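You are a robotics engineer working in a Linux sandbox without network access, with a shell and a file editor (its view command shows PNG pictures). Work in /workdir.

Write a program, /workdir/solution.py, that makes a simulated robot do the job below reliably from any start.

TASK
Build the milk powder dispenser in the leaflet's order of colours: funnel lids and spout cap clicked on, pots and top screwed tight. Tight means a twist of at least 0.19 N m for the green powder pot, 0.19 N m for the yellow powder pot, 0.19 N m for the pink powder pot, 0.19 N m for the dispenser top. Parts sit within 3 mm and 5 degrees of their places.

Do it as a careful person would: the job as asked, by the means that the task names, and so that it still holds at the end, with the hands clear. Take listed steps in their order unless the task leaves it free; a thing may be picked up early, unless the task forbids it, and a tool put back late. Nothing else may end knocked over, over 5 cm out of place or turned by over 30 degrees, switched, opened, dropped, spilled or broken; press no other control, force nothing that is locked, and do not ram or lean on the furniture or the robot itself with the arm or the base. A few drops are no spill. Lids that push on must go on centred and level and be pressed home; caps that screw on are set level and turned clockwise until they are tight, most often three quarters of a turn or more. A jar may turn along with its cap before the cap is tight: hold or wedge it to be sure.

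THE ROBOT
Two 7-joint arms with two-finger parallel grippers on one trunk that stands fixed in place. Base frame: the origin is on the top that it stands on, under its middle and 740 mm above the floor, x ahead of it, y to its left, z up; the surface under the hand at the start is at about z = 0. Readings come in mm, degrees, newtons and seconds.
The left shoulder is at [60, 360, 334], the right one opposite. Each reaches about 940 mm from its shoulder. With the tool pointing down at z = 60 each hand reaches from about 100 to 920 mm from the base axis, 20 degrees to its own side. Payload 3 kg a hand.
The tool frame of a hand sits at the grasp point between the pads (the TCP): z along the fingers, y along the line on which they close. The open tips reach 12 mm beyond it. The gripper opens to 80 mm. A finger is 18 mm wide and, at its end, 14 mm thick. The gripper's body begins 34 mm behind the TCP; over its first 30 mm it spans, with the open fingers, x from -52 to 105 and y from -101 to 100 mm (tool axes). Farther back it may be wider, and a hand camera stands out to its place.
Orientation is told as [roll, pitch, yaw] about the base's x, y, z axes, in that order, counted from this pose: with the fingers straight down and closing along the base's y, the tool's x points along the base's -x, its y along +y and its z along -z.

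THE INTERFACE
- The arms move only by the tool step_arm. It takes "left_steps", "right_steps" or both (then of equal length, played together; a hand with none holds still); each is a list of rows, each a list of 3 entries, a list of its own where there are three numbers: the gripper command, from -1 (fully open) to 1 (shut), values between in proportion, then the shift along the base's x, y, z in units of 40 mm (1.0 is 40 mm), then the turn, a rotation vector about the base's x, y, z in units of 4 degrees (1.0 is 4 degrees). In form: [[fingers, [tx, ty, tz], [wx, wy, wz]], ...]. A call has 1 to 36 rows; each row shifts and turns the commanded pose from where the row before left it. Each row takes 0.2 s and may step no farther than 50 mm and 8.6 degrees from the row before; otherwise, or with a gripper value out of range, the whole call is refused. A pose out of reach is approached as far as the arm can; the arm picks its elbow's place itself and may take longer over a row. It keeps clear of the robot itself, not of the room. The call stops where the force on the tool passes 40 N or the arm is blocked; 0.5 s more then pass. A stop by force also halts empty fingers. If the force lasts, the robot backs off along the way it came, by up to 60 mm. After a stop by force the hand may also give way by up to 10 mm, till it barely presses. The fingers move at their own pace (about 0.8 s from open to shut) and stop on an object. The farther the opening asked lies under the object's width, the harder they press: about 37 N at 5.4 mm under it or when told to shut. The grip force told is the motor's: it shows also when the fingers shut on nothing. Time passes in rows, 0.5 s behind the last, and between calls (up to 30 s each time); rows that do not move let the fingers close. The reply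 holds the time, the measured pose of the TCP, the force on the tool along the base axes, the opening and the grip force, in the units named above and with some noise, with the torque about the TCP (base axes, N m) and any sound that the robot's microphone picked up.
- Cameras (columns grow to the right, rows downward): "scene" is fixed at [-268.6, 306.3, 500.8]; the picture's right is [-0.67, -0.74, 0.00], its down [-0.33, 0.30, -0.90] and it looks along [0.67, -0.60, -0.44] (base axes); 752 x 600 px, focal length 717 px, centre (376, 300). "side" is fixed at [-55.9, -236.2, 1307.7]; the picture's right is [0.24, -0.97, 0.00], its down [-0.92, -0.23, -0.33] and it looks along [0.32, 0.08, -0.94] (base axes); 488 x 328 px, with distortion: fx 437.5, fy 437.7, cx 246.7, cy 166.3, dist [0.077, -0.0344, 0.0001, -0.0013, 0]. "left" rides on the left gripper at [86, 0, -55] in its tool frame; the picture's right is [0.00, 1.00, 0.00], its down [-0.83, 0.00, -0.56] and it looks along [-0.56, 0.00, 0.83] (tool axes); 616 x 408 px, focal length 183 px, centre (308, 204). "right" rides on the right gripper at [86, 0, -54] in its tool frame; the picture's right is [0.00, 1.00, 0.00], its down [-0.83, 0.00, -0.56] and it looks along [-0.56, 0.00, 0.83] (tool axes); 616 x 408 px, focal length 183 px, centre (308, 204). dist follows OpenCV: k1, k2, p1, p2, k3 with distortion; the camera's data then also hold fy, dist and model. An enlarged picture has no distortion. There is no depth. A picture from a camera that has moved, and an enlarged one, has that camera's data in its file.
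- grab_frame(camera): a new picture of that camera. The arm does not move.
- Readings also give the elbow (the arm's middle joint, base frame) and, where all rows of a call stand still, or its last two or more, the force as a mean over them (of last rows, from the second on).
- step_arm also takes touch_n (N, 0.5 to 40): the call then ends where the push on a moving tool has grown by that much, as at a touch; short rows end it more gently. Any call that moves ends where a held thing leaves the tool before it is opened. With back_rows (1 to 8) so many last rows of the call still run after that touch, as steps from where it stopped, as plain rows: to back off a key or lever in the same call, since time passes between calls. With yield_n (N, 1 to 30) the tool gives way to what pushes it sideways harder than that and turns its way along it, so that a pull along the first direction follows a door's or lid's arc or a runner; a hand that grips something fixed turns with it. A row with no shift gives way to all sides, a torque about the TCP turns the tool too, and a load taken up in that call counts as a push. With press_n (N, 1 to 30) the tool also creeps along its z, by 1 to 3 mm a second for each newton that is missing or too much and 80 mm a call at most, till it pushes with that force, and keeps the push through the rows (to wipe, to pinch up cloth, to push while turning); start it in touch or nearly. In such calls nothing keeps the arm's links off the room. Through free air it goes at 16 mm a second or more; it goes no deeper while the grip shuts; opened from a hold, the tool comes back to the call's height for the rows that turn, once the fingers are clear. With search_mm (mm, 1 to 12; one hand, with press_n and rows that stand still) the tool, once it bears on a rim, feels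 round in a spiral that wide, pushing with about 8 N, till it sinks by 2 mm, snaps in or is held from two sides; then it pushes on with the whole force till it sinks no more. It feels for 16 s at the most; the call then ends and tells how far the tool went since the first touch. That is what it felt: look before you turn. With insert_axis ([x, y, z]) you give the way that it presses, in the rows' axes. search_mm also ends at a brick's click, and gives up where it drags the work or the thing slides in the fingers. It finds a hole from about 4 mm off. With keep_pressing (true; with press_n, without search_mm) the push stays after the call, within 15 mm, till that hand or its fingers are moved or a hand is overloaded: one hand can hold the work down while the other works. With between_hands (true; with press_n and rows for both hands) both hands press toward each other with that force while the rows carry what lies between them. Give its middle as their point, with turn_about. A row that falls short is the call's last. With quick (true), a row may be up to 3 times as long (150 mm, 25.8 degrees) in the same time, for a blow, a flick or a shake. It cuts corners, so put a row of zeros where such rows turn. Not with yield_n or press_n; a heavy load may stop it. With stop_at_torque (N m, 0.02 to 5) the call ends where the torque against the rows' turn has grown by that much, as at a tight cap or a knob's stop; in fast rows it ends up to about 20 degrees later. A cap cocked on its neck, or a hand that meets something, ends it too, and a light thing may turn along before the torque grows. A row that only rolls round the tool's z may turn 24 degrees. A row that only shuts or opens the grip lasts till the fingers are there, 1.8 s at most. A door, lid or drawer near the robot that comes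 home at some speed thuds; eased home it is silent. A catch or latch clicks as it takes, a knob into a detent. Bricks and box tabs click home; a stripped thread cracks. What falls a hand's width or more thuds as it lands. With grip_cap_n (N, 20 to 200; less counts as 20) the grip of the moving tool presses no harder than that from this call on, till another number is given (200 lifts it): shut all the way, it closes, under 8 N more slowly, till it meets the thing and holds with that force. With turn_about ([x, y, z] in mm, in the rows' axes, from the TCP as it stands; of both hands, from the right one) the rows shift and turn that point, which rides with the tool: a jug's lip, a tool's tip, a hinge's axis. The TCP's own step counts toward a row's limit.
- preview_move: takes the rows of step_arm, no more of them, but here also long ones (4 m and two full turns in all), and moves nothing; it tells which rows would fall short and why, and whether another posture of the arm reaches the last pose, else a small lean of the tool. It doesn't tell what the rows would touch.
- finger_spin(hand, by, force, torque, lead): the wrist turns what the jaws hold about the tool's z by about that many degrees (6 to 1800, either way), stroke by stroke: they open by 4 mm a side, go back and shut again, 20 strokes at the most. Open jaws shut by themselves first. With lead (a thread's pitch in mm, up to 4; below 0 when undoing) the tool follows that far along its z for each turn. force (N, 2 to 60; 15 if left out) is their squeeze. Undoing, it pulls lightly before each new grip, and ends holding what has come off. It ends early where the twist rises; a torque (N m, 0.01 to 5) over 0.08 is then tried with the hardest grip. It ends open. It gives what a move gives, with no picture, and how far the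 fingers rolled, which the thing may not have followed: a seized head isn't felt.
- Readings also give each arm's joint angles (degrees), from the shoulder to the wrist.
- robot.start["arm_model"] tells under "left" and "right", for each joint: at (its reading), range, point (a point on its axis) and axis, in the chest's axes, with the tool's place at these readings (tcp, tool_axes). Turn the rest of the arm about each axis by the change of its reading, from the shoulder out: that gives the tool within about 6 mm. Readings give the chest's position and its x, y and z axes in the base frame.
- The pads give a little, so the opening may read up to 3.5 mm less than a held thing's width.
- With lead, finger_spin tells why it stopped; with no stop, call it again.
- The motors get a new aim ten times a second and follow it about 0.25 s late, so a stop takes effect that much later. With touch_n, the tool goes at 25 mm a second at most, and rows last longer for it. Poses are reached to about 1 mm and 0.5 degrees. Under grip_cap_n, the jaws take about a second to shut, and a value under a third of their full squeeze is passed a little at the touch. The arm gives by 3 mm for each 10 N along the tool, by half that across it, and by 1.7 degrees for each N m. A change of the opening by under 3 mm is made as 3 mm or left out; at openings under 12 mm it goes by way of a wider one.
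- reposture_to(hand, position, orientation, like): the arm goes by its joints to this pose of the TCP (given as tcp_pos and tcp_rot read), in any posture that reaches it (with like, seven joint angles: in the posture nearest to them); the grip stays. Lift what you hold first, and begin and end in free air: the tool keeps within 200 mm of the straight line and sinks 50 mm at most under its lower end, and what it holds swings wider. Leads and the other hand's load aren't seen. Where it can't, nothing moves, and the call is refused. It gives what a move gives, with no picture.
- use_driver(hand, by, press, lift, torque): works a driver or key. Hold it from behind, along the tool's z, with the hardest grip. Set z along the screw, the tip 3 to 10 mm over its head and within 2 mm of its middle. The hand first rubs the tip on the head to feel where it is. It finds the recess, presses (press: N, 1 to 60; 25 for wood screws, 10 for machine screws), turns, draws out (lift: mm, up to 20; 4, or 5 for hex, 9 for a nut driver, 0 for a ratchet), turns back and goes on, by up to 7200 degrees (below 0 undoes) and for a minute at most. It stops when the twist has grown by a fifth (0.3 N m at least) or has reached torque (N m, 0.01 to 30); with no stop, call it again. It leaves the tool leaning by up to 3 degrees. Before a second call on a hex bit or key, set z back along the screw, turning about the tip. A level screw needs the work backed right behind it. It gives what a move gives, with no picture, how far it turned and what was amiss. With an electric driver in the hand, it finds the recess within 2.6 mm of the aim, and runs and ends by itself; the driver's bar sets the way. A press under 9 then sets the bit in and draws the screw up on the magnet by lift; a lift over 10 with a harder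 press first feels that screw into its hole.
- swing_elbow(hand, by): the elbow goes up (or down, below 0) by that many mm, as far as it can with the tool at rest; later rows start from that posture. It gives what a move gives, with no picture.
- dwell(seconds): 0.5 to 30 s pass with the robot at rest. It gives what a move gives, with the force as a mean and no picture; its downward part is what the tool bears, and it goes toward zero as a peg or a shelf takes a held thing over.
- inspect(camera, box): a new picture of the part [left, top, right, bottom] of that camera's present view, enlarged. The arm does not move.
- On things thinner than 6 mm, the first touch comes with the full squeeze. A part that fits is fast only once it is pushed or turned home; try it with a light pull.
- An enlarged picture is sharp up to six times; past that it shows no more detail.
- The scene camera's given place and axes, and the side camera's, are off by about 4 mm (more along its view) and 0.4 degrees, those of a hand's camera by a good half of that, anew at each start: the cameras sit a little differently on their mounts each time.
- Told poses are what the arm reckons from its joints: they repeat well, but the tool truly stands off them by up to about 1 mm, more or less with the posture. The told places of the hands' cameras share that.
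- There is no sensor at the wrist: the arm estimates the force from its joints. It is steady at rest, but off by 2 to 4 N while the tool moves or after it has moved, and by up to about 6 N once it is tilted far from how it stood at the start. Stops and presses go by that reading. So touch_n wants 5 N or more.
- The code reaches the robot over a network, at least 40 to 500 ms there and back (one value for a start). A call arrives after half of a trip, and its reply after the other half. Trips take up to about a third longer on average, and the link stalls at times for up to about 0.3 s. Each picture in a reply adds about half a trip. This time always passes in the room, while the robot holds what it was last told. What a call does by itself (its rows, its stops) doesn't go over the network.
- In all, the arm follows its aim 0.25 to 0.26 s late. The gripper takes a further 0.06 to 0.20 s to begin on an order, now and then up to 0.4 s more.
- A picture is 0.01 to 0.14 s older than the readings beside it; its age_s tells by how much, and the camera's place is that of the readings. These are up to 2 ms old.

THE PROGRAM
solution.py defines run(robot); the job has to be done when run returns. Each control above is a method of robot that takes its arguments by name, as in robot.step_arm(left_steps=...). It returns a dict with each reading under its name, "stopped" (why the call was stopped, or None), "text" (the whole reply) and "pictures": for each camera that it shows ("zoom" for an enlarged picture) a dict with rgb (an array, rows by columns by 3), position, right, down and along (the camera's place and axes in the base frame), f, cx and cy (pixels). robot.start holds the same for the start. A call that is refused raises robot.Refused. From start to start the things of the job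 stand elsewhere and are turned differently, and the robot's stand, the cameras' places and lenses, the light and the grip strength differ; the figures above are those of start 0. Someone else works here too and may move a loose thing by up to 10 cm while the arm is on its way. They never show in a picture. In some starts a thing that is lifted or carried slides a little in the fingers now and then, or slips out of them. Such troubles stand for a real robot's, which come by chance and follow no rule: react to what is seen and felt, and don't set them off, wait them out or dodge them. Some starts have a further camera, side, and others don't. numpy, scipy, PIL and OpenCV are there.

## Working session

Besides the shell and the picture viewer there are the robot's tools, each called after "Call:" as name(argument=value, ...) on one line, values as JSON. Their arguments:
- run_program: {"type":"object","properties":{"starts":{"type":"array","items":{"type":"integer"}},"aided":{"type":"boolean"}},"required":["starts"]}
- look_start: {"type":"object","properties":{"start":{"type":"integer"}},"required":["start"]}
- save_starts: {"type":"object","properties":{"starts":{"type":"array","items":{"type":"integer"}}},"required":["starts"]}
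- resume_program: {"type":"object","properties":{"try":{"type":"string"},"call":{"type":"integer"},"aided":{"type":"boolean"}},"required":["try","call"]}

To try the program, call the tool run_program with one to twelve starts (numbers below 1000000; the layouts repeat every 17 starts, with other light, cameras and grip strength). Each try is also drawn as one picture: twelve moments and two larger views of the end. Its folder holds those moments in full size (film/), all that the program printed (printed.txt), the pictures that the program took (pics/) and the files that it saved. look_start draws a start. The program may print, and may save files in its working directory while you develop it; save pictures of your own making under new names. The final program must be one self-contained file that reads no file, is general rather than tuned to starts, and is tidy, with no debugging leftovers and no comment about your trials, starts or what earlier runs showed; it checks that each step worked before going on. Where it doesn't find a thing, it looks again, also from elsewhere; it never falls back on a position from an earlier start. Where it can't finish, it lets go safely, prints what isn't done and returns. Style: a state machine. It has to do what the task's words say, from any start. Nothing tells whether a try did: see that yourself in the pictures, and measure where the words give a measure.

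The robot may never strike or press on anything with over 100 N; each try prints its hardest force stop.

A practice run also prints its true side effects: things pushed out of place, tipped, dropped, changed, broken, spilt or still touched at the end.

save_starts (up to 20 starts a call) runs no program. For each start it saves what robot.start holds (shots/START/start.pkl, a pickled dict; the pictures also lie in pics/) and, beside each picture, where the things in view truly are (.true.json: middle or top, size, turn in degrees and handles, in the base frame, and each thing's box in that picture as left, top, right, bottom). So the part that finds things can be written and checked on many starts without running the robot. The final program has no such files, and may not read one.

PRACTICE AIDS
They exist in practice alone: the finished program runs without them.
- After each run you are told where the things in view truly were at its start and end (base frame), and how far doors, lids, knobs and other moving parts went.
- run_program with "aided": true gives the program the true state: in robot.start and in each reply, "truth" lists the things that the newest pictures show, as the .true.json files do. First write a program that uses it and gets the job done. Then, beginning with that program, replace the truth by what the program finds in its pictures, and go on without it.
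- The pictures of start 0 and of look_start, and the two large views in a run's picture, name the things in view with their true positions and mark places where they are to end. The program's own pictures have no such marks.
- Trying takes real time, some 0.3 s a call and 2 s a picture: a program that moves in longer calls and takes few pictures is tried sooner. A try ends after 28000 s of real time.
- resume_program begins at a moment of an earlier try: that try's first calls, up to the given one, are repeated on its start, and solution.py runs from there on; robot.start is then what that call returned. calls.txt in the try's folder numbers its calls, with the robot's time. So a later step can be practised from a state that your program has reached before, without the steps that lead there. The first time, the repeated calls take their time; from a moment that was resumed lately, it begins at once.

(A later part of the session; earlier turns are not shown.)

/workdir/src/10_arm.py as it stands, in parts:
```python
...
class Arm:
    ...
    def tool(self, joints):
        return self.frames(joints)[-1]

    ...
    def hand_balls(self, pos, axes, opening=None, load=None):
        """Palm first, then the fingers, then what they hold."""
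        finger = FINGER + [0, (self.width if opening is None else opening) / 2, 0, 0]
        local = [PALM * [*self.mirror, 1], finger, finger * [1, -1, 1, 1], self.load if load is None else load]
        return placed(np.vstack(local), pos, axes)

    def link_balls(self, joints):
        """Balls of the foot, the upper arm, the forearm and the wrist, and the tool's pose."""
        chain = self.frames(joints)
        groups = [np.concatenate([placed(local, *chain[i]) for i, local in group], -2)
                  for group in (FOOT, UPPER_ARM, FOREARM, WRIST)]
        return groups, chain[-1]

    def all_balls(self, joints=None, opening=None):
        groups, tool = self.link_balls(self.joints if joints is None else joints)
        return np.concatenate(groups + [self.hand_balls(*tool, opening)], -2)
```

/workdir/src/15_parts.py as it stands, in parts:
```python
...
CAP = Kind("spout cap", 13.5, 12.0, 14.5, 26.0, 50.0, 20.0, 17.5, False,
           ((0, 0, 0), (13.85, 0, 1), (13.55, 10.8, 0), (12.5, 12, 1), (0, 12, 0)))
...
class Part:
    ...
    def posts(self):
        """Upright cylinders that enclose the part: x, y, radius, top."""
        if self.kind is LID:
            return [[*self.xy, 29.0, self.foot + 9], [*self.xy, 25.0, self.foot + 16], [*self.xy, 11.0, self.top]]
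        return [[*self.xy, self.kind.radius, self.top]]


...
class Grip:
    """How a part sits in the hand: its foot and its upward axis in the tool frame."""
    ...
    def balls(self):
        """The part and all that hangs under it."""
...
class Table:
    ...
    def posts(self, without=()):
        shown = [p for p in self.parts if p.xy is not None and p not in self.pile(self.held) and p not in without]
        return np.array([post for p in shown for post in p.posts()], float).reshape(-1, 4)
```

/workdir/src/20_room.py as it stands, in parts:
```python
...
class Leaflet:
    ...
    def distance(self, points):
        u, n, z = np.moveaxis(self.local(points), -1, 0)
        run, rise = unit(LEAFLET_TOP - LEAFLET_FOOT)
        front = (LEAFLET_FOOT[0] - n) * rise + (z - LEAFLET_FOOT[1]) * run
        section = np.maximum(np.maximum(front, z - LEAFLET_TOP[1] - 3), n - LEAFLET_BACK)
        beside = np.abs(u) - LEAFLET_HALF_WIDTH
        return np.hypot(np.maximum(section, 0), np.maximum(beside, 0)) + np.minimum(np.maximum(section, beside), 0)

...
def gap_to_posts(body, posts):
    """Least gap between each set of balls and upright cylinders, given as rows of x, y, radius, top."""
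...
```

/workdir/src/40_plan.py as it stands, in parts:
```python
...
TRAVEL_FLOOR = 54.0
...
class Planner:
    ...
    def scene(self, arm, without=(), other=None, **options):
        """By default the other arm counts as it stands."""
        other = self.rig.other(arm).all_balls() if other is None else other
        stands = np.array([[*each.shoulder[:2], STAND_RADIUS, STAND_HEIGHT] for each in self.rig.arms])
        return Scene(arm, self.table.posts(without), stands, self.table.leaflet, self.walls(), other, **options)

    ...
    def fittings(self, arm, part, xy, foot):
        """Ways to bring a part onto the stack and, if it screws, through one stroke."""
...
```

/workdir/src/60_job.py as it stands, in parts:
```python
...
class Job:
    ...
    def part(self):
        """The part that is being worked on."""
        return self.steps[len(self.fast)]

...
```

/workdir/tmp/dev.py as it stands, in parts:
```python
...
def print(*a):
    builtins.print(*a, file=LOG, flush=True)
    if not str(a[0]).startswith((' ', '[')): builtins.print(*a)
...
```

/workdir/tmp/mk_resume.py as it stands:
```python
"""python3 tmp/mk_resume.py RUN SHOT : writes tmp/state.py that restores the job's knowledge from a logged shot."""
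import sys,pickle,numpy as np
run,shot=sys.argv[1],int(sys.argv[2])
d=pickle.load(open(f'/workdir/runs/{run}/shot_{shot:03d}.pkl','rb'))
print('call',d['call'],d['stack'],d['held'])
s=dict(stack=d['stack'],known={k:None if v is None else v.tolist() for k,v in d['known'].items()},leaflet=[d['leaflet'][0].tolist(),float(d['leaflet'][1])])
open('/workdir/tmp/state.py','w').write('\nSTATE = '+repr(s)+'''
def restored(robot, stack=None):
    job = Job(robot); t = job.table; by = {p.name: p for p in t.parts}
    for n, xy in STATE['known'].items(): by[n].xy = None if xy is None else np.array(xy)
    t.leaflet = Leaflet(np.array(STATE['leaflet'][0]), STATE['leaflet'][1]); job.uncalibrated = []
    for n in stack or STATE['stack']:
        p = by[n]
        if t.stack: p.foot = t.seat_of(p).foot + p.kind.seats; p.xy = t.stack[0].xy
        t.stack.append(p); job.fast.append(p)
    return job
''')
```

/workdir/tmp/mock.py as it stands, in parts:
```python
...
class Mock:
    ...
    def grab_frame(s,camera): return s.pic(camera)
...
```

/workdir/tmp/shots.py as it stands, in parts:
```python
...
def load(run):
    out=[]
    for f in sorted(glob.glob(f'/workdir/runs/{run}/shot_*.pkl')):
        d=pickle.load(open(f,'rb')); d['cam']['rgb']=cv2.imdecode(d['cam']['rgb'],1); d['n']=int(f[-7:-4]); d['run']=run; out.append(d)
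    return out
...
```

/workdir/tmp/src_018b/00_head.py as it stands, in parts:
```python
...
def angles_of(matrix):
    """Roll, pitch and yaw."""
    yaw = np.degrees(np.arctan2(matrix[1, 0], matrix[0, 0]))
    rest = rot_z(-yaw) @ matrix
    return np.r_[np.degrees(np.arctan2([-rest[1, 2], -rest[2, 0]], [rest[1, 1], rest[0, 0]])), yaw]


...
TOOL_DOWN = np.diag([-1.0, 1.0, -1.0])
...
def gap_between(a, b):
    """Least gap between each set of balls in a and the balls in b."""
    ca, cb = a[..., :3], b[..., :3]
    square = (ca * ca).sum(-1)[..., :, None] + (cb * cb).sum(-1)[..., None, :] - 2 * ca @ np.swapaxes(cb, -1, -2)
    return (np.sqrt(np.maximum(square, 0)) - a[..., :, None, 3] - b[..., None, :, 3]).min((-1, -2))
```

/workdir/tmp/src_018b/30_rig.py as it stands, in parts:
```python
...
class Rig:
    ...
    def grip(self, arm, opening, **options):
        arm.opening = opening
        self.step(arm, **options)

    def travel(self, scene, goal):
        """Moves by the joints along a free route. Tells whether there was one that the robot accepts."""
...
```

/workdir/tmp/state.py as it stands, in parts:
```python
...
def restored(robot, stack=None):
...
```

```bash
cd /workdir; cat tmp/e14.py; cat tmp/build.sh; sed -n 1,400p runs/021_start56/calls.txt | tail -5; python3 tmp/mk_resume.py 021_start56 94; ls runs/021_start56 | grep -v shot_; python3 -c "
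import pickle;d=pickle.load(open('shots/0/start.pkl','rb'));print(d['arm_model']['right']['range'])"
```

```text
def run(robot):
    for h in ('left', 'right'):
        if h not in robot.start['pictures']: robot.start['pictures'][h] = robot.grab_frame(camera=h)['pictures'][h]
    job = restored(robot, STATE['stack'] + ['yellow powder pot']); job.fast.pop(); rig = job.rig
    arm = job.arm; holder = rig.other(arm)
    def gaps():
        (foot, upper, fore, wrist), tool = holder.link_balls(holder.joints); hand = holder.hand_balls(*tool)
        (f2, u2, fo2, w2), t2 = arm.link_balls(arm.joints); h2 = arm.hand_balls(*t2)
        return {a + '-' + b: int(gap_between(A, B)) for a, A in (('fore', fore), ('wrist', wrist), ('hand', hand)) for b, B in (('up', u2), ('fore', fo2), ('wrist', w2), ('hand', h2)) if gap_between(A, B) < 60}
    def to(j):
        j = np.array(j, float); pos, axes = holder.tool(j)
        try:
            rig.call('reposture_to', hand='left', position=pos.tolist(), orientation=angles_of(axes @ TOOL_DOWN).tolist(), like=j.tolist()); print('ok', j, gaps()); return True
        except Trouble as e:
            print('refused', j, robot.preview_move(left_steps=[[-1, ((pos - holder.pos) / 40).tolist(), (vec_of(axes @ holder.axes.T) / 4).tolist()]])['text'][:200]); return False
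    for j in ([20, -52, 17, 145, -44, 51, -77], [-2, -67, 35, 170, -87, 5, -155], [20, -53, 54, 170, -119, 2, -153], [17, -55, 64, 169, -120, 8, -151]): to(j)
    for k in range(5):
        if to([14, -58, 74, 168, -121, 14, -149]): break
        rig.step(arm, 12 * UP); print('raised', gaps())
    for k in range(5):
        if to([9, -62, 94, 166, -123, 26, -145]): break
        rig.step(arm, 12 * UP); print('raised', gaps())
    for k in range(5):
        if to([2, -67, 110, 164, -125, 38, -139]): break
        rig.step(arm, 12 * UP); print('raised', gaps())
cd /workdir
if [ $# -eq 0 ]; then cat src/*.py | grep -v '  # dev$' > solution.py; else cat src/*.py $@ > solution.py; fi
python3 -m py_compile solution.py && rm -rf __pycache__
392 641.2 s step_arm
393 642.5 s step_arm
394 642.6 s inspect
395 644.4 s step_arm
396 647.0 s reposture_to
call 394 ['blue powder pot', 'blue funnel lid', 'green powder pot', 'green funnel lid', 'yellow powder pot', 'yellow funnel lid', 'pink powder pot', 'pink funnel lid'] ('spout cap', array([ 0.32443272, -0.18505229, 14.10058772]), array([ 0.00174533,  0.        , -0.99999848]))
calls.txt
film
film.png
log.txt
pics
printed.txt
solution.py
[[-164.0, 164.0], [-99.0, 99.0], [-164.0, 164.0], [6.0, 174.0], [-164.0, 164.0], [-33.0, 179.0], [-209.0, 119.0]]
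```

```bash
cd /workdir; cat > tmp/e15.py <<'EOF'

def run(robot):
    for h in ('left', 'right'):
        if h not in robot.start['pictures']: robot.start['pictures'][h] = robot.grab_frame(camera=h)['pictures'][h]
    job = restored(robot); rig = job.rig; t = job.table
    arm = job.arm; cap = t.part(CAP, 'white'); arm.opening = 0.0
    t.grip = Grip(cap, np.array([0.3, -0.2, 14.1]), np.array([0, 0, -1.0])); arm.load = t.grip.balls()
    print(arm.joints, arm.pos, rig.arms[1].joints)
    call = rig.call
    def spy(control, **k):
        try:
            r = call(control, **k); print('ok', control, np.round(k.get('like', [0])), arm.joints); return r
        except Refusal as e:
            print('REFUSED', np.round(k['position']), np.round(k['orientation']), np.round(k['like']), str(e)[:400]); raise
    rig.call = spy
    way = job.fittings(arm)[0]
    print(rig.travel(job.plan.scene(arm, floor=TRAVEL_FLOOR), way.path[0]))
    rig.call('grab_frame', camera='scene')
EOF
sh tmp/build.sh tmp/dev.py tmp/state.py tmp/e15.py
```

```text
(no output)
```

Call:
resume_program(try="021_start56", call=396, aided=true)

```text
start 56: the program ran to its end; ended at 648 s after 5 calls; force stops 0; side effects: pd stopper is still touched; picture: runs/022_start56/film.png
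truly, at the start (base frame, mm): blue powder pot middle [283.0, -322.0, 26.0], turned 49.0 degrees; blue funnel lid middle [167.0, -243.0, 12.0], turned 141.0 degrees; green powder pot middle [627.0, -363.0, 26.0], turned -107.0 degrees; green funnel lid middle [419.0, -248.0, 12.0], turned 138.0 degrees; yellow powder pot middle [142.0, 113.0, 26.0], turned -106.0 degrees; yellow funnel lid middle [169.0, -23.0, 12.0], turned 89.0 degrees; pink powder pot middle [401.0, -87.0, 26.0], turned -154.0 degrees; pink funnel lid middle [580.0, -263.0, 12.0], turned -61.0 degrees; spout cap middle [273.0, -108.0, 6.0], turned -106.0 degrees; dispenser top middle [321.0, -209.0, 14.0], turned -58.0 degrees; dispenser leaflet middle [493.0, 57.0, 133.0], turned -42.0 degrees
truly, at the end (base frame, mm): blue powder pot middle [259.0, 3.0, 26.0], turned -174.0 degrees; blue funnel lid middle [259.0, 3.0, 58.0], turned -34.0 degrees; green powder pot middle [259.0, 3.0, 80.0], turned -27.0 degrees; green funnel lid middle [259.0, 3.0, 112.0], turned 47.0 degrees; yellow powder pot middle [259.0, 3.0, 134.0], turned -131.0 degrees; yellow funnel lid middle [259.0, 3.0, 166.0], turned 6.0 degrees; pink powder pot middle [259.0, 3.0, 188.0], turned 31.0 degrees; pink funnel lid middle [259.0, 3.0, 220.0], turned -165.0 degrees; spout cap middle [493.0, -154.0, 108.0], turned -157.0 degrees; dispenser top middle [321.0, -209.0, 14.0], turned -58.0 degrees; dispenser leaflet middle [493.0, 57.0, 133.0], turned -42.0 degrees
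REFUSED [514. -31. 221.] [-19. -25.  47.] [ 60.   6. -26. 138. -50.  13.  38.] reposture_to was refused: it found no way there; nothing moved
REFUSED [514. -31. 221.] [-19. -25.  47.] [ 60.   6. -26. 138. -50.  13.  38.] reposture_to was refused: it found no way there; nothing moved
False
ok grab_frame [0] [ 45.8  23.1 -37.2 136.3 -96.3 -25.6  45.1]
```

```bash
cd /workdir; cat > tmp/e15.py <<'EOF'

def run(robot):
    for h in ('left', 'right'):
        if h not in robot.start['pictures']: robot.start['pictures'][h] = robot.grab_frame(camera=h)['pictures'][h]
    job = restored(robot); rig = job.rig; t = job.table
    arm = job.arm; cap = t.part(CAP, 'white'); arm.opening = 0.0
    t.grip = Grip(cap, np.array([0.3, -0.2, 14.1]), np.array([0, 0, -1.0])); arm.load = t.grip.balls()
    def gaps(j):
        (foot, upper, fore, wrist), tool = arm.link_balls(j); hand = arm.hand_balls(*tool)
        out = {}
        for n, b in (('up', upper), ('fore', fore), ('wrist', wrist), ('hand', hand)):
            out[n] = [int(x) for x in ((t.leaflet.distance(b[:, :3]) - b[:, 3]).min(), gap_to_posts(b, t.posts()), gap_between(b, rig.arms[1].all_balls()))]
        return out
    def to(j, like=True):
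        j = np.array(j, float); pos, axes = arm.tool(j)
        try:
            rig.call('reposture_to', hand='right', position=pos.tolist(), orientation=angles_of(axes @ TOOL_DOWN).tolist(), **(dict(like=j.tolist()) if like else {})); print('ok', j.round(), arm.joints.round(), pos.round(), gaps(j)); return True
        except Trouble as e:
            print('refused', j.round(), pos.round(), gaps(j)); return False
    a = arm.joints.copy(); b = np.array([60., 6, -26, 138, -50, 13, 38]); c = np.array([73.6, -11.9, -15.5, 139.6, -4., 51.9, 30.9])
    print(gaps(a))
    for s in np.linspace(0, 1, 9)[1:]: to(a + s * (b - a))
    for s in np.linspace(0, 1, 9)[1:]: to(b + s * (c - b))
    rig.call('grab_frame', camera='scene')
EOF
sh tmp/build.sh tmp/dev.py tmp/state.py tmp/e15.py
```

```text
(no output)
```

Call:
resume_program(try="021_start56", call=396, aided=true)

```text
start 56: the program ran to its end; ended at 664 s after 19 calls; force stops 0; side effects: pd stopper is still touched; picture: runs/023_start56/film.png
truly, at the start (base frame, mm): blue powder pot middle [283.0, -322.0, 26.0], turned 49.0 degrees; blue funnel lid middle [167.0, -243.0, 12.0], turned 141.0 degrees; green powder pot middle [627.0, -363.0, 26.0], turned -107.0 degrees; green funnel lid middle [419.0, -248.0, 12.0], turned 138.0 degrees; yellow powder pot middle [142.0, 113.0, 26.0], turned -106.0 degrees; yellow funnel lid middle [169.0, -23.0, 12.0], turned 89.0 degrees; pink powder pot middle [401.0, -87.0, 26.0], turned -154.0 degrees; pink funnel lid middle [580.0, -263.0, 12.0], turned -61.0 degrees; spout cap middle [273.0, -108.0, 6.0], turned -106.0 degrees; dispenser top middle [321.0, -209.0, 14.0], turned -58.0 degrees; dispenser leaflet middle [493.0, 57.0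, 133.0], turned -42.0 degrees
truly, at the end (base frame, mm): blue powder pot middle [259.0, 3.0, 26.0], turned -174.0 degrees; blue funnel lid middle [259.0, 3.0, 58.0], turned -34.0 degrees; green powder pot middle [259.0, 3.0, 80.0], turned -27.0 degrees; green funnel lid middle [259.0, 3.0, 112.0], turned 47.0 degrees; yellow powder pot middle [259.0, 3.0, 134.0], turned -131.0 degrees; yellow funnel lid middle [259.0, 3.0, 166.0], turned 6.0 degrees; pink powder pot middle [259.0, 3.0, 188.0], turned 31.0 degrees; pink funnel lid middle [259.0, 3.0, 220.0], turned -165.0 degrees; spout cap middle [303.0, 28.0, 273.0], turned 164.0 degrees; dispenser top middle [321.0, -209.0, 14.0], turned -58.0 degrees; dispenser leaflet middle [493.0, 57.0, 133.0], turned -42.0 degrees
.  15. -32. 137. -73.  -6.  42.] [ 50.  14. -29. 137. -73.  -6.  41.] [529. -78. 170.] {'up': [533, 338, 285], 'fore': [301, 196, 276], 'wrist': [124, 165, 341], 'hand': [46, 111, 441]}
ok [ 55.  12. -30. 137. -67.  -1.  41.] [ 52.  12. -28. 137. -70.  -1.  42.] [530. -63. 183.] {'up': [546, 340, 291], 'fore': [297, 179, 273], 'wrist': [120, 154, 318], 'hand': [43, 109, 421]}
ok [ 56.  10. -29. 138. -62.   3.  40.] [ 52.  10. -25. 137. -64.   4.  41.] [527. -49. 196.] {'up': [548, 342, 298], 'fore': [294, 165, 271], 'wrist': [117, 135, 296], 'hand': [43, 109, 403]}
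ok [ 58.   8. -27. 138. -56.   8.  39.] [ 53.   8. -22. 138. -58.   9.  40.] [520. -37. 207.] {'up': [550, 344, 306], 'fore': [294, 154, 270], 'wrist': [117, 119, 274], 'hand': [45, 108, 385]}
ok [ 60.   6. -26. 138. -50.  13.  38.] [ 54.   6. -20. 138. -51.  13.  39.] [509. -26. 218.] {'up': [552, 346, 314], 'fore': [296, 149, 267], 'wrist': [119, 109, 253], 'hand': [48, 107, 368]}
ok [ 62.   4. -25. 138. -44.  18.  37.] [ 55.   4. -18. 138. -46.  18.  38.] [496. -17. 228.] {'up': [554, 348, 325], 'fore': [300, 151, 264], 'wrist': [123, 107, 233], 'hand': [55, 107, 352]}
ok [ 63.   2. -23. 138. -38.  23.  36.] [ 56.   1. -16. 138. -39.  23.  36.] [479.  -9. 237.] {'up': [556, 350, 336], 'fore': [306, 156, 260], 'wrist': [129, 109, 215], 'hand': [63, 101, 337]}
ok [ 65.  -1. -22. 139. -33.  28.  35.] [ 57.  -1. -14. 139. -33.  28.  36.] [458.  -1. 245.] {'up': [557, 352, 348], 'fore': [314, 166, 258], 'wrist': [136, 117, 198], 'hand': [74, 84, 324]}
ok [ 67.  -3. -21. 139. -27.  32.  34.] [ 58.  -3. -12. 139. -26.  32.  34.] [434.   6. 252.] {'up': [559, 354, 360], 'fore': [324, 179, 257], 'wrist': [146, 130, 183], 'hand': [87, 70, 311]}
ok [ 68.  -5. -19. 139. -21.  37.  34.] [ 60.  -5. -11. 139. -20.  37.  33.] [406.  13. 259.] {'up': [561, 356, 373], 'fore': [336, 196, 247], 'wrist': [156, 134, 166], 'hand': [101, 63, 301]}
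ok [ 70.  -7. -18. 139. -16.  42.  33.] [ 67.  -8. -15. 140. -15.  42.  32.] [375.  19. 265.] {'up': [562, 358, 387], 'fore': [350, 215, 235], 'wrist': [169, 132, 151], 'hand': [117, 63, 285]}
ok [ 72. -10. -17. 139. -10.  47.  32.] [ 68. -10. -14. 140.  -9.  47.  31.] [341.  24. 273.] {'up': [564, 360, 401], 'fore': [365, 237, 224], 'wrist': [183, 132, 137], 'hand': [136, 59, 262]}
ok [ 74. -12. -16. 140.  -4.  52.  31.] [ 70. -12. -12. 140.  -3.  52.  30.] [304.  28. 281.] {'up': [566, 362, 415], 'fore': [382, 259, 216], 'wrist': [199, 134, 126], 'hand': [158, 45, 236]}
```

```bash
cd /workdir; cat runs/023_start56/printed.txt | head -8 | cut -c1-260; cat runs/023_start56/log.txt | head -6 | cut -c1-260
```

```text
{'up': [483, 330, 280], 'fore': [335, 249, 305], 'wrist': [165, 183, 436], 'hand': [91, 115, 504]}
ok [ 48.  21. -36. 137. -91. -21.  44.] [ 45.  20. -34. 136. -92. -20.  45.] [ 506. -134.  128.] {'up': [495, 332, 279], 'fore': [324, 247, 296], 'wrist': [151, 189, 412], 'hand': [75, 134, 491]}
ok [ 49.  19. -34. 137. -85. -16.  43.] [ 47.  18. -32. 137. -86. -15.  44.] [ 517. -113.  142.] {'up': [507, 334, 279], 'fore': [315, 238, 287], 'wrist': [140, 179, 388], 'hand': [62, 123, 479]}
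ok [ 51.  17. -33. 137. -79. -11.  42.] [ 51.  17. -33. 137. -80. -11.  43.] [525. -95. 156.] {'up': [520, 336, 281], 'fore': [307, 216, 281], 'wrist': [131, 172, 364], 'hand': [53, 115, 460]}
ok [ 53.  15. -32. 137. -73.  -6.  42.] [ 50.  14. -29. 137. -73.  -6.  41.] [529. -78. 170.] {'up': [533, 338, 285], 'fore': [301, 196, 276], 'wrist': [124, 165, 341], 'hand': [46, 111, 441]}
ok [ 55.  12. -30. 137. -67.  -1.  41.] [ 52.  12. -28. 137. -70.  -1.  42.] [530. -63. 183.] {'up': [546, 340, 291], 'fore': [297, 179, 273], 'wrist': [120, 154, 318], 'hand': [43, 109, 421]}
ok [ 56.  10. -29. 138. -62.   3.  40.] [ 52.  10. -25. 137. -64.   4.  41.] [527. -49. 196.] {'up': [548, 342, 298], 'fore': [294, 165, 271], 'wrist': [117, 135, 296], 'hand': [43, 109, 403]}
ok [ 58.   8. -27. 138. -56.   8.  39.] [ 53.   8. -22. 138. -58.   9.  40.] [520. -37. 207.] {'up': [550, 344, 306], 'fore': [294, 154, 270], 'wrist': [117, 119, 274], 'hand': [45, 108, 385]}
{'up': [483, 330, 280], 'fore': [335, 249, 305], 'wrist': [165, 183, 436], 'hand': [91, 115, 504]}
ok [ 48.  21. -36. 137. -91. -21.  44.] [ 45.  20. -34. 136. -92. -20.  45.] [ 506. -134.  128.] {'up': [495, 332, 279], 'fore': [324, 247, 296], 'wrist': [151, 189, 412], 'hand': [75, 134, 491]}
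ok [ 49.  19. -34. 137. -85. -16.  43.] [ 47.  18. -32. 137. -86. -15.  44.] [ 517. -113.  142.] {'up': [507, 334, 279], 'fore': [315, 238, 287], 'wrist': [140, 179, 388], 'hand': [62, 123, 479]}
ok [ 51.  17. -33. 137. -79. -11.  42.] [ 51.  17. -33. 137. -80. -11.  43.] [525. -95. 156.] {'up': [520, 336, 281], 'fore': [307, 216, 281], 'wrist': [131, 172, 364], 'hand': [53, 115, 460]}
ok [ 53.  15. -32. 137. -73.  -6.  42.] [ 50.  14. -29. 137. -73.  -6.  41.] [529. -78. 170.] {'up': [533, 338, 285], 'fore': [301, 196, 276], 'wrist': [124, 165, 341], 'hand': [46, 111, 441]}
ok [ 55.  12. -30. 137. -67.  -1.  41.] [ 52.  12. -28. 137. -70.  -1.  42.] [530. -63. 183.] {'up': [546, 340, 291], 'fore': [297, 179, 273], 'wrist': [120, 154, 318], 'hand': [43, 109, 421]}
```

```bash
cd /workdir; for s in 44 45 51 54; do echo == $s; grep -n "go_empty dispenser top" runs/021_start$s/log.txt | head -1; awk '/go_empty dispenser top/{f=1} f' runs/021_start$s/log.txt | grep -v "^      twist\|cand #" | cut -c1-200 | head -34; done
```

```text
== 44
197:[463] go_empty dispenser top left score 11 lean -0 spot None
[463] go_empty dispenser top left score 11 lean -0 spot None
  scan #104 left distop [-1. -1.]
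  measure #105 dispenser top left err [-1.17 -1.7 ] z -1.4 q 0.75 tilt 0
  in_hand #106 dispenser top [ 0.31 -0.2  -1.08 -0.28] q 0.72 fresh true [-1.05 -0.69 -0.  ] 0 w 56.8
[472] carry dispenser top left score 20 lean -0 spot None
  in_hand #107 dispenser top [ 0.19 -0.3  -0.39  0.22] q 0.53  true [-0.6  -0.25 -0.7 ] 0 w 56.5
  measure #108 pink funnel lid left err [ 0.57 -0.05] z 1.3 q 0.69 tilt 0
  landed dispenser top 13.7
  stroke dispenser top 2.2 []
  stroke dispenser top 2.2 []
  stroke dispenser top 1.7 []
  stroke dispenser top 4.1 []
  stroke dispenser top 0.3 []
tighten: the other hand cannot reach the lid
[505] go_empty dispenser top left score 20 lean -0 spot None
  measure #109 dispenser top left err [-0.3  -0.78] z -0.6 q 0.64 tilt 0
  stroke dispenser top 2.5 []
  stroke dispenser top 0.5 []
  hold 45.0 0.0 -1.94 [   2.28   35.24   20.45  112.92   49.71  103.54 -147.07]
  twisted dispenser top 56.8 [ 0.8 -3.3  1.7] [-0.4  3.2 -1. ] [] true z 8.0 rel 346.0 base [340.0, 1.0, 26.0] 0
  measure #110 dispenser top left err [-0.14  0.16] z -1.0 q 0.70 tilt 0
The dispenser is built.
== 45
189:[471] go_empty dispenser top right score 15 lean -0 spot None
[471] go_empty dispenser top right score 15 lean -0 spot None
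  scan #100 right distop [ 0. -1.]
  measure #101 dispenser top right err [ 0.19 -0.23] z -1.0 q 0.78 tilt 0
  in_hand #102 dispenser top [ 0.37 -0.64 -0.3  -0.75] q 0.71 fresh true [ 0.58 -0.81  0.  ] 0 w 56.2
[479] carry dispenser top right score 20 lean -0 spot None
  in_hand #103 dispenser top [-0.23 -0.15 -0.15  0.4 ] q 0.61  true [0.02 0.09 0.8 ] 0 w 56.2
  measure #104 pink funnel lid right err [1.04 0.79] z 1.7 q 0.63 tilt 0
  landed dispenser top 13.5
  stroke dispenser top 2.1 []
  stroke dispenser top 2.2 []
  stroke dispenser top 1.8 []
  stroke dispenser top 0.5 []
tighten: the other hand cannot reach the lid
[505] go_empty dispenser top right score 21 lean -0 spot None
  measure #105 dispenser top right err [1.24 0.27] z -0.3 q 0.75 tilt 0
  stroke dispenser top 0.2 []
  hold 45.0 0.0 3.99 [  67.19   25.24   -3.55  125.66 -142.08   65.37 -196.16]
  twisted dispenser top 56.6 [2.2 1.6 2.3] [-1.1 -0.4 -0.8] [] true z 8.0 rel 117.0 base [492.0, -218.0, 26.0] 0
  measure #106 dispenser top right err [-0.2   0.28] z -0.1 q 0.57 tilt 0
The dispenser is built.
== 51
179:[448] go_empty dispenser top left score 20 lean -0 spot None
[448] go_empty dispenser top left score 20 lean -0 spot None
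  scan #91 left
  measure #93 dispenser top left err [-1.1  0.5] z -1.7 q 0.75 tilt 0
  in_hand #94 dispenser top [ 0.19  0.15 -0.84 -0.52] q 0.62 fresh true [-0.32  0.75 -0.  ] 0 w 56.3
[458] carry dispenser top left score 20 lean -0 spot None
  in_hand #95 dispenser top [ 0.07  0.03 -0.61  0.24] q 0.62  true [-0.22 -0.14  0.3 ] 0 w 56.3
  measure #96 pink funnel lid left err [ 0.1  -0.21] z 0.7 q 0.65 tilt 0
  landed dispenser top 13.8
  stroke dispenser top 2.3 []
  stroke dispenser top 2.2 []
  stroke dispenser top 1.5 []
  stroke dispenser top 0.9 []
tighten: the other hand cannot reach the lid
[489] go_empty dispenser top right score 20 lean -0 spot None
  measure #97 dispenser top right err [-0.75  0.52] z -1.0 q 0.79 tilt 0
  stroke dispenser top 0.1 []
  hold 0.0 0.0 4.27 [  41.05   25.88    4.65  124.44  146.33   63.51 -165.78]
  twisted dispenser top 57.0 [ 2.2 -1.2 -2.1] [-1.3 -2.4 -1.2] [] true z 8.0 rel 310.0 base [485.0, -235.0, 26.0] 0
  measure #98 dispenser top right err [-0.14  0.45] z -1.0 q 0.61 tilt 0
The dispenser is built.
== 54
187:[430] go_empty dispenser top right score 3 lean -0 spot None
[430] go_empty dispenser top right score 3 lean -0 spot None
  scan #94 right distop [ 0. -1.]
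  measure #95 dispenser top right err [-0.58 -1.04] z -1.7 q 0.77 tilt 0
  in_hand #96 dispenser top [ 0.51  0.24 -0.8  -0.38] q 0.73 fresh true [-0.43 -0.61  0.  ] 0 w 56.4
[439] carry dispenser top right score 20 lean -0 spot None
  in_hand #97 dispenser top [-0.32  0.21 -0.26 -0.05] q 0.62  true [-0.29 -0.16  0.1 ] 0 w 56.4
  measure #98 pink funnel lid right err [-0.69 -0.58] z 1.3 q 0.66 tilt 0
  landed dispenser top 13.7
  stroke dispenser top 2.5 []
  stroke dispenser top 2.4 []
  stroke dispenser top 5.5 []
  stroke dispenser top 1.0 []
tighten: the other hand cannot reach the lid
[467] go_empty dispenser top right score 22 lean -0 spot None
  measure #99 dispenser top right err [-0.81  0.4 ] z -1.1 q 0.75 tilt 0
  stroke dispenser top 3.5 []
  stroke dispenser top 3.0 []
  stroke dispenser top 0.9 []
tighten: the other hand cannot reach the lid
[487] go_empty dispenser top right score 22 lean -0 spot None
  measure #100 dispenser top right err [-0.09 -0.3 ] z -1.3 q 0.76 tilt 0
  stroke dispenser top 1.8 []
  stroke dispenser top 3.0 []
  stroke dispenser top 1.6 []
  stroke dispenser top 1.3 []
tighten: the other hand cannot reach the lid
regrip: both hands cannot work on the stack where it stands
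[513] go_empty dispenser top right score 23 lean -0 spot [ 400. -240.]
  scan #101 right
  measure #102 dispenser top right err [-0.82 -1.06] z -0.8 q 0.65 tilt 0
  in_hand #103 dispenser top [ 0.45 -0.09 -0.38 -0.1 ] q 0.68 fresh true [-0.59  0.63  1.  ] 0 w 56.8
[521] put_down dispenser top right score 22 lean -0 spot [ 400. -240.]
  in_hand #104 dispenser top [ 0.13  0.11  0.14 -0.28] q 0.67  true [-0.76  0.37  1.2 ] 0 w 56.8
[527] go_empty dispenser top right score 22 lean -0 spot [ 400. -240.]
```

```bash
cd /workdir; grep -n -B4 -A3 "thud\|left the\|not in the fingers" runs/021_start{44,47,50,51,57}/log.txt | grep -v "cand #" | cut -c10-210 | head -120
```

```text
start44/log.txt-99-[199] go_empty yellow powder pot right score 19 lean -0 spot None
start44/log.txt-100-  scan #58 right yelpot [-0. -0.]
start44/log.txt-101-  measure #59 yellow powder pot right err [-0.28 -0.49] z 0.1 q 0.67 tilt 0
start44/log.txt-102-  in_hand #60 yellow powder pot [-0.24  0.06  0.19  0.32] q 0.66 fresh true [ 0.82  0.16 -0.  ] 0 w 57.4
start44/log.txt:103:   call 209 step_arm ['stopped in row 5 (right hand): the held thing left the tool; the commanded pose is now the measured one']
start44/log.txt:104:grasp: the right hand was stopped: stopped in row 5 (right hand): the held thing left the tool; the commanded pose is now the measured one
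start44/log.txt-105-[213] search yellow powder pot right score 18 lean -0 spot None
start44/log.txt-106-  scan #61 right
start44/log.txt-107-[216] search yellow powder pot left score 15 lean -0 spot None

start44/log.txt-164-  scan #84 left pinlid [-2. -0.] distop [-2. -0.]
start44/log.txt-165-  measure #86 pink funnel lid left err [-0.69 -0.35] z 0.5 q 0.62 tilt 0
start44/log.txt-166-  in_hand #87 pink funnel lid [-0.25 -0.52  0.07  0.26] q 0.57 fresh true [-0.01 -0.76  0.  ] 0 w 18.2
start44/log.txt:167:   call 392 reposture_to ['stopped (left hand): the held thing left the tool; the commanded pose is now the measured one']
start44/log.txt:168:carry: the left arm did not arrive: stopped (left hand): the held thing left the tool; the commanded pose is now the measured one
start44/log.txt-169-[394] search pink funnel lid right score 21 lean -0 spot None
start44/log.txt-170-  scan #88 right
start44/log.txt-171-[400] search pink funnel lid left score 13 lean -0 spot None

start47/log.txt-38-[49] go_empty blue funnel lid left score 21 lean -0 spot [ 460. -200.]
start47/log.txt-39-  scan #26 left blupot [ 0. -0.] blulid [-0. -1.] grelid [-1.  0.]
start47/log.txt-40-  measure #27 blue powder pot left err [-0.25 -0.21] z -0.2 q 0.62 tilt 0
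start47/log.txt-41-  in_hand #28 blue powder pot [ 0.93 -0.15  0.51  0.15] q 0.64 fresh true [ 1.27 -0.25  0.  ] 0 w 57.4
start47/log.txt:42:   call 61 reposture_to ['stopped (left hand): the held thing left the tool; the commanded pose is now the measured one']
start47/log.txt:43:put_down: the left arm did not arrive: stopped (left hand): the held thing left the tool; the commanded pose is now the measured one
start47/log.txt-44-[63] search blue funnel lid right score 20 lean -0 spot [ 460. -200.]
start47/log.txt-45-  scan #29 right
start47/log.txt-46-[68] search blue funnel lid left score 13 lean -0 spot [ 460. -200.]

start50/log.txt-48-[74] go_empty blue funnel lid right score 18 lean -0 spot None
start50/log.txt-49-  scan #31 right blulid [-0. -1.]
start50/log.txt-50-  measure #32 blue funnel lid right err [-0.57 -0.82] z 0.4 q 0.68 tilt 0
start50/log.txt-51-  in_hand #33 blue funnel lid [-0.34 -0.27  0.13 -0.24] q 0.61 fresh true [-0.7  -0.12  0.  ] 0 w 18.5
start50/log.txt:52:   call 85 reposture_to ['stopped (right hand): the held thing left the tool; the commanded pose is now the measured one']
start50/log.txt:53:carry: the right arm did not arrive: stopped (right hand): the held thing left the tool; the commanded pose is now the measured one
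start50/log.txt-54-[88] search blue funnel lid right score 20 lean -0 spot None
start50/log.txt-56-  scan #34 right

start51/log.txt-117-[269] go_empty yellow funnel lid right score 19 lean -0 spot None
start51/log.txt-118-  scan #61 right yellid [-0.  0.] distop [-2. -1.]
start51/log.txt-119-  measure #62 yellow funnel lid right err [-0.52  0.72] z 0.1 q 0.73 tilt 0
start51/log.txt-120-  in_hand #63 yellow funnel lid [-0.03 -0.37  0.08 -0.09] q 0.65 fresh true [-0.45 -0.41  0.  ] 0 w 18.0
start51/log.txt:121:   call 277 reposture_to ['stopped (right hand): the held thing left the tool; the commanded pose is now the measured one']
start51/log.txt:122:carry: the right arm did not arrive: stopped (right hand): the held thing left the tool; the commanded pose is now the measured one
start51/log.txt-123-[280] search yellow funnel lid right score 17 lean -0 spot None
start51/log.txt-125-  scan #64 right yellid [-0.  4.]

start57/log.txt-48-  scan #27 left blupot [0. 0.] pinpot [ 1. -0.]
start57/log.txt-49-  measure #31 blue powder pot left err [0.27 0.65] z -0.7 q 0.63 tilt 0
start57/log.txt-50-  in_hand #32 blue powder pot [-0.08 -0.15 -0.35 -0.  ] q 0.62 fresh true [-0.42 -0.73 -0.  ] 0 w 57.1
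start57/log.txt:51:   call 59 reposture_to ['stopped (left hand): the held thing left the tool; the commanded pose is now the measured one']
start57/log.txt:52:put_down: the left arm did not arrive: stopped (left hand): the held thing left the tool; the commanded pose is now the measured one
start57/log.txt-53-[61] search blue funnel lid right score 20 lean -0 spot [300. -60.]
start57/log.txt-54-  scan #33 right
start57/log.txt-55-[65] search blue funnel lid left score 14 lean -0 spot [300. -60.]

start57/log.txt-94-  scan #56 right grepot [-0.  1.] pinpot [1. 0.]
start57/log.txt-95-  measure #58 green powder pot right err [0.53 0.56] z -0.9 q 0.63 tilt 0
start57/log.txt-96-  in_hand #59 green powder pot [ 0.11 -0.49 -0.28  0.83] q 0.59 fresh true [-0.04 -0.69  0.  ] 0 w 57.4
start57/log.txt:97:   call 129 reposture_to ['stopped (right hand): the held thing left the tool; the commanded pose is now the measured one']
start57/log.txt:98:carry: the right arm did not arrive: stopped (right hand): the held thing left the tool; the commanded pose is now the measured one
start57/log.txt-99-[132] search green powder pot right score 20 lean -0 spot None
start57/log.txt-101-  scan #60 right
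```

```bash
cd /workdir; sed -n 52,75p runs/021_start50/log.txt | cut -c1-220; sed -n 97,115p runs/021_start57/log.txt | cut -c1-220; python3 - <<'EOF'
import pickle,glob,numpy as np
np.set_printoptions(precision=1,suppress=True,linewidth=200)
for run,a,b,name in (('021_start50',33,40,'blue funnel lid'),('021_start57',59,66,'green powder pot')):
    for n in range(a,b):
        d=pickle.load(open(f'runs/{run}/shot_{n:03d}.pkl','rb'))
        print(run,n,d['tag'],d['arm'],d['call'],d['pos'],d['truth'].get(name))
EOF
```

```text
   call 85 reposture_to ['stopped (right hand): the held thing left the tool; the commanded pose is now the measured one']
carry: the right arm did not arrive: stopped (right hand): the held thing left the tool; the commanded pose is now the measured one
[88] search blue funnel lid right score 20 lean -0 spot None
    cand #35 blue funnel lid [586. -90.] 0.51 0.44
  scan #34 right
[92] search blue funnel lid left score 5 lean -0 spot None
    cand #37 blue funnel lid [588. -98.] 0.54 0.13
  scan #36 left
[96] search blue funnel lid left score 16 lean -0 spot None
    cand #39 blue funnel lid [582. -96.] 0.54 0.59
  scan #38 left
[99] search blue funnel lid right score 23 lean -0 spot None
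    cand #41 blue funnel lid [580. -88.] 0.49 0.35
  scan #40 right
[106] search blue funnel lid right score 22 lean -0 spot None
  scan #42 right
[108] search blue funnel lid right score 21 lean -0 spot None
  scan #43 right
[110] search blue funnel lid left score 19 lean -0 spot None
    cand #45 blue funnel lid [585. -96.] 0.57 0.69
  scan #44 left
[115] search blue funnel lid right score 21 lean -0 spot None
    cand #47 blue funnel lid [586. -92.] 0.51 0.12
  scan #46 right
   call 129 reposture_to ['stopped (right hand): the held thing left the tool; the commanded pose is now the measured one']
carry: the right arm did not arrive: stopped (right hand): the held thing left the tool; the commanded pose is now the measured one
[132] search green powder pot right score 20 lean -0 spot None
    cand #61 green powder pot [ 470. -404.] 0.23 0.04
  scan #60 right
[137] search green powder pot left score 15 lean -0 spot None
    cand #63 green powder pot [ 466. -398.] 0.41 -0.02
    cand #64 green powder pot [ 484. -433.] 0.41 -0.03
  scan #62 left
[141] search green powder pot left score 21 lean -0 spot None
    cand #66 green powder pot [ 463. -395.] 0.27 -0.38
    cand #67 green powder pot [ 472. -428.] 0.20 -0.02
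  scan #65 left
[145] search green powder pot right score 23 lean -0 spot None
    cand #69 green powder pot [ 470. -402.] 0.23 -0.02
  scan #68 right
[148] search green powder pot left score 8 lean -0 spot None
    cand #71 green powder pot [ 450. -374.] 0.34 0.12
  scan #70 left
021_start50 33 in_hand right 82 [119.7 159.4  30.9] {'name': 'blue funnel lid', 'centre': [120.0, 159.0, 12.0], 'size': [58.0, 58.0, 24.0], 'yaw': 118.0, 'tilt': 0, 'foot_top_z': [0.0, 24.0]}
021_start50 34 scan right 89 [ 399.4 -330.2  480. ] {'name': 'blue funnel lid', 'centre': [581.0, -91.0, 13.0], 'size': [58.0, 58.0, 24.0], 'yaw': -85.0, 'tilt': 168, 'foot_top_z': [-6.0, 33.0]}
021_start50 35 _identify right 90 [ 399.4 -330.2  480. ] {'name': 'blue funnel lid', 'centre': [581.0, -91.0, 13.0], 'size': [58.0, 58.0, 24.0], 'yaw': -85.0, 'tilt': 168, 'foot_top_z': [-6.0, 33.0]}
021_start50 36 scan left 93 [350.3  89.8 480.5] {'name': 'blue funnel lid', 'centre': [581.0, -91.0, 13.0], 'size': [58.0, 58.0, 24.0], 'yaw': -85.0, 'tilt': 168, 'foot_top_z': [-6.0, 33.0]}
021_start50 37 _identify left 94 [350.3  89.8 480.5] {'name': 'blue funnel lid', 'centre': [581.0, -91.0, 13.0], 'size': [58.0, 58.0, 24.0], 'yaw': -85.0, 'tilt': 168, 'foot_top_z': [-6.0, 33.0]}
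021_start50 38 scan left 97 [350.2  90.1 480.7] {'name': 'blue funnel lid', 'centre': [581.0, -91.0, 13.0], 'size': [58.0, 58.0, 24.0], 'yaw': -85.0, 'tilt': 168, 'foot_top_z': [-6.0, 33.0]}
021_start50 39 _identify left 98 [350.2  90.1 480.7] {'name': 'blue funnel lid', 'centre': [581.0, -91.0, 13.0], 'size': [58.0, 58.0, 24.0], 'yaw': -85.0, 'tilt': 168, 'foot_top_z': [-6.0, 33.0]}
021_start57 59 in_hand right 125 [ 437.1 -441.6   36.4] {'name': 'green powder pot', 'centre': [437.0, -442.0, 26.0], 'size': [58.0, 58.0, 52.0], 'yaw': -85.0, 'tilt': 0, 'foot_top_z': [0.0, 52.0]}
021_start57 60 scan right 133 [ 399.7 -330.2  480. ] {'name': 'green powder pot', 'centre': [469.0, -403.0, 29.0], 'size': [58.0, 58.0, 52.0], 'yaw': 29.0, 'tilt': 90, 'foot_top_z': [-7.0, 65.0]}
021_start57 61 _identify right 134 [ 399.7 -330.2  480. ] {'name': 'green powder pot', 'centre': [469.0, -403.0, 29.0], 'size': [58.0, 58.0, 52.0], 'yaw': 29.0, 'tilt': 90, 'foot_top_z': [-7.0, 65.0]}
021_start57 62 scan left 138 [349.8  90.4 479.6] {'name': 'green powder pot', 'centre': [469.0, -403.0, 29.0], 'size': [58.0, 58.0, 52.0], 'yaw': 29.0, 'tilt': 90, 'foot_top_z': [-7.0, 65.0]}
021_start57 63 _identify left 139 [349.8  90.4 479.6] {'name': 'green powder pot', 'centre': [469.0, -403.0, 29.0], 'size': [58.0, 58.0, 52.0], 'yaw': 29.0, 'tilt': 90, 'foot_top_z': [-7.0, 65.0]}
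021_start57 64 _identify left 140 [349.8  90.4 479.6] {'name': 'green powder pot', 'centre': [469.0, -403.0, 29.0], 'size': [58.0, 58.0, 52.0], 'yaw': 29.0, 'tilt': 90, 'foot_top_z': [-7.0, 65.0]}
021_start57 65 scan left 142 [349.9  90.  480.4] {'name': 'green powder pot', 'centre': [469.0, -403.0, 29.0], 'size': [58.0, 58.0, 52.0], 'yaw': 29.0, 'tilt': 90, 'foot_top_z': [-7.0, 65.0]}
```

```bash
cd /workdir/tmp; cat shots.py; python3 shots.py 3 400 021_start50:35,37,41 021_start57:61,63,66
```

```text
import pickle,glob,sys,cv2,numpy as np
def load(run):
    out=[]
    for f in sorted(glob.glob(f'/workdir/runs/{run}/shot_*.pkl')):
        d=pickle.load(open(f,'rb')); d['cam']['rgb']=cv2.imdecode(d['cam']['rgb'],1); d['n']=int(f[-7:-4]); d['run']=run; out.append(d)
    return out
def sheet(items,cols,w,out='/workdir/tmp/m.png'):
    ims=[]
    for im,t in items:
        im=cv2.resize(im,(w,int(w*408/616)),interpolation=cv2.INTER_AREA)[...,::-1].copy(); cv2.putText(im,t,(3,14),0,.45,(0,0,255),1); ims.append(im)
    while len(ims)%cols: ims.append(ims[0]*0)
    cv2.imwrite(out,np.vstack([np.hstack(ims[i:i+cols]) for i in range(0,len(ims),cols)]))
if __name__=='__main__':
    cols,w=int(sys.argv[1]),int(sys.argv[2]); items=[]
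    for a in sys.argv[3:]:
        run,ns=a.split(':'); S=load(run)
        if ns=='?': print(run,' '.join(f"{d['n']}{d['tag'][:2]}" for d in S)); continue
        for x in ns.split(','):
            lo,hi=(x.split('-')*2)[:2]
            items+=[(d['cam']['rgb'],f"{run[4:]} {d['n']} {d['tag']} {d['part']} {d['arm']}") for d in S if int(lo)<=d['n']<=int(hi)]
    if items: sheet(items,cols,w)
```

View /workdir/tmp/m.png

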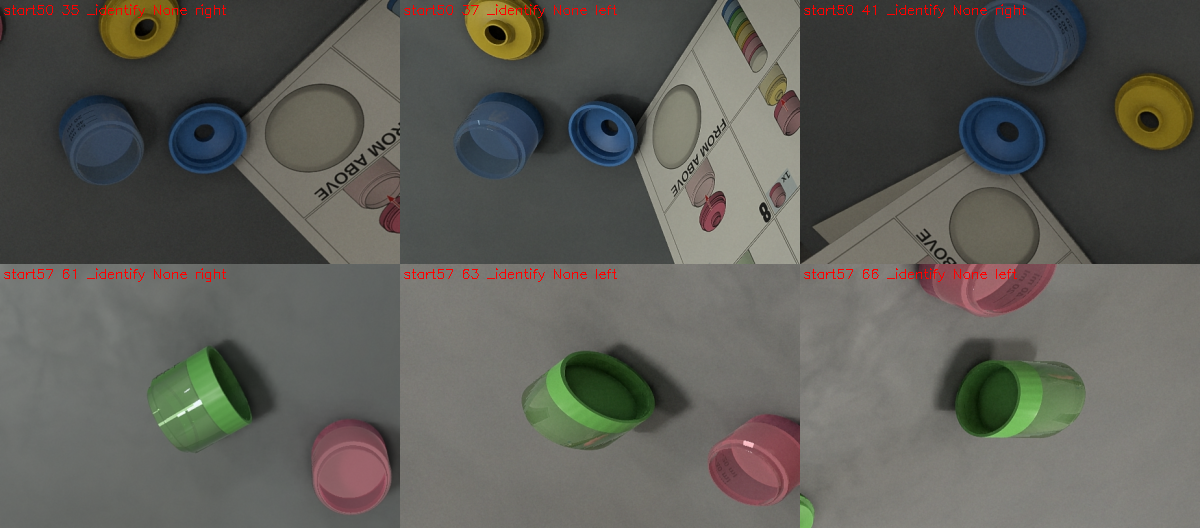

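```bash
cd /workdir; cp -r src tmp/src_021; cat tmp/mock.py; cat tmp/eyes_truth.py
```

```text
"""Kinematic stand-in for the robot, to test planning without the simulator."""
import sys,pickle,glob,json,time,os,copy
import numpy as np
class Mock:
    class Refused(Exception): pass
    def __init__(s,ns,i,things=None):
        s.ns=ns; st=pickle.load(open(f'/workdir/shots/{i}/start.pkl','rb'))
        s.T={}
        for f in glob.glob(f'/workdir/shots/{i}/pics/*.true.json'):
            for t in json.load(open(f))['things']: s.T[t['name']]=t
        if things: things(s.T)
        s.A={h:ns['Arm'](h,st) for h in('left','right')}; s.J={h:a.joints for h,a in s.A.items()}; s.W={'left':80.,'right':80.}
        s.held={}; s.tw=0; s.n=0; s.stack=[]; s.travel=0
        s.start=dict(st,truth=list(copy.deepcopy(s.T).values()))
    def reply(s,text='',stopped=None):
        ns=s.ns; r={'text':text,'stopped':stopped,'truth':list(copy.deepcopy(s.T).values()),'pictures':{}}; s.n+=1
        for h,a in s.A.items():
            p,R=a.tool(s.J[h]); r.update({h+'_tcp_pos':p,h+'_tcp_rot':ns['Rotation'].from_matrix(R@ns['TOOL_DOWN']).as_euler('xyz',degrees=True),h+'_joint angles':s.J[h],h+'_wrist_force':[0,0,0],h+'_moment':[0,0,-s.tw],h+'_grip_width':s.W[h]})
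        return r
    def setj(s,h,J):
        d=s.A[h].tool(J)[0]-s.A[h].tool(s.J[h])[0]; s.J[h]=J
        if s.held.get(h):
            for n in (s.stack if s.held[h] in s.stack and len(s.stack)>1 else [s.held[h]]): s.T[n]['centre']=list(np.array(s.T[n]['centre'])+d)
    def step_arm(s,left_steps=None,right_steps=None,**k):
        h='left' if left_steps else 'right'; rows=left_steps or right_steps; a=s.A[h]
        sh=np.sum([r[1] for r in rows],0)*40; tu=np.sum([r[2] for r in rows],0)*4; w=(1-rows[0][0])*40; text=''; stop=None
        p,R=a.tool(s.J[h])
        if w<1 and s.W[h]>w and not s.held.get(h) and abs(R[2,2])>.5:
            n=min(s.T,key=lambda n:np.linalg.norm(np.array(s.T[n]['centre'])-p)+(0 if not s.stack or n not in s.stack[:-1] else 99)); s.held[h]=n; s.W[h]=18.5 if 'lid' in n else s.T[n]['size'][0]
        elif w<1 and abs(R[2,2])<.5: s.W[h]=58
        elif w>1: s.W[h]=w; s.held[h]=None; s.tw=0
        if abs(tu[2]+2)<.01: s.tw+=.2
        if 'touch_n' in k and s.held.get(h):
            n=s.held[h]; t=s.T[n]; foot=t['centre'][2]-t['size'][2]/2
            if n in s.stack or n=='blue powder pot': floor=s.stack.index(n)//2*54 if n in s.stack else 0
            elif np.linalg.norm(np.array(t['centre'][:2])-s.T['blue powder pot']['centre'][:2])>30: floor=0
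            else:
                if not s.stack: s.stack.append('blue powder pot')
                b=[m for m in s.stack if ('pot' if 'lid' in n else 'lid') in m][-1]; floor=s.T[b]['centre'][2]-s.T[b]['size'][2]/2+(47 if 'lid' in n else 19 if 'cap' in n else 13.4)
            if foot+sh[2]<floor: sh[2]=floor-foot; stop='touch'; s.pending=n
        if k.get('press_n',0)>5 and s.held.get(h):
            n=s.held[h]
            if n not in s.stack:
                sh[2]-=1 if 'lid' in n else 1.5 if 'cap' in n else 5.4; text='heard: snap' if 'lid' in n or 'cap' in n else ''
                s.setj(h,a.follow(s.J[h],sh)[-1]); sh=sh*0; s.stack.append(n)
        path=a.follow(s.J[h],sh,tu)
        if a.slack(path).min()<0: text='out of reach'; print('LIMIT',path[0].round(),path[-1].round()); path=np.clip(path,a.low+.1,a.high-.1)
        s.setj(h,path[-1])
        if stop and not s.stack and s.pending=='blue powder pot': s.stack.append(s.pending)
        return s.reply(text,stop)
    def reposture_to(s,hand,position,orientation,like):
        s.travel+=1; s.setj(hand,np.array(like)); return s.reply()
    def pic(s,key):
        r=s.reply(); r['pictures']={key:{'rgb':np.zeros((4,4,3),np.uint8)}}; return r
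    def grab_frame(s,camera): return s.pic(camera)
    def inspect(s,camera,box): return s.pic('zoom')
    def dwell(s,seconds): return s.reply()
if __name__=='__main__':
    import io,contextlib,warnings,traceback
    warnings.simplefilter('ignore')
    src=''.join(open(f).read() for f in sorted(glob.glob('/workdir/src/*.py'))+['/workdir/tmp/eyes_truth.py']); os.makedirs('/tmp/mock',exist_ok=True); os.chdir('/tmp/mock')
    for i in map(int,sys.argv[1:]):
        ns={'__name__':'__main__'}; exec(src,ns); m=Mock(ns,i); t=time.time(); out=io.StringIO(); err=''
        try:
            with contextlib.redirect_stdout(out): j=ns['Job'](m); j.run()
        except Exception as e: err=traceback.format_exc()[-600:] if 'Trouble' not in type(e).__name__ else str(e)
        print(i,'%.0fs'%(time.time()-t),'calls',m.n,'travel',m.travel,'site',j.table.parts[0].xy.round(),len(j.fast),err,[l[:70] for l in out.getvalue().split('\n')[:-1] if not l.startswith('The')][:12],flush=True)


class TruthEyes:
    def __init__(self, rig, table):
        self.rig, self.table = rig, table; self.log = []
    @property
    def T(self): return self.rig.robot.T
    def read_leaflet(self):
        L = self.T['dispenser leaflet']; self.table.leaflet = Leaflet(np.array(L['centre'][:2]) - 5.5 * rot_z(L['yaw'])[:2, 1], L['yaw']); return list(HUES)
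    def scan(self, arm):
        for p in self.table.parts:
            if p is not self.table.held: p.xy = np.array(self.T[p.name]['centre'][:2])
    def measure(self, arm, part, depth=0): return at(part.xy, 0)
    def calibrate(self, arm, s): return True
    def locate(self, arm, part):
        self.table.place(part, self.T[part.name]['centre']); return True
    def in_hand(self, arm, fresh=False): return True
    def note(self, what, *a):
        if what == 'hold': print('hold %d/%d/%d' % a[:3])
Eyes = TruthEyes
```

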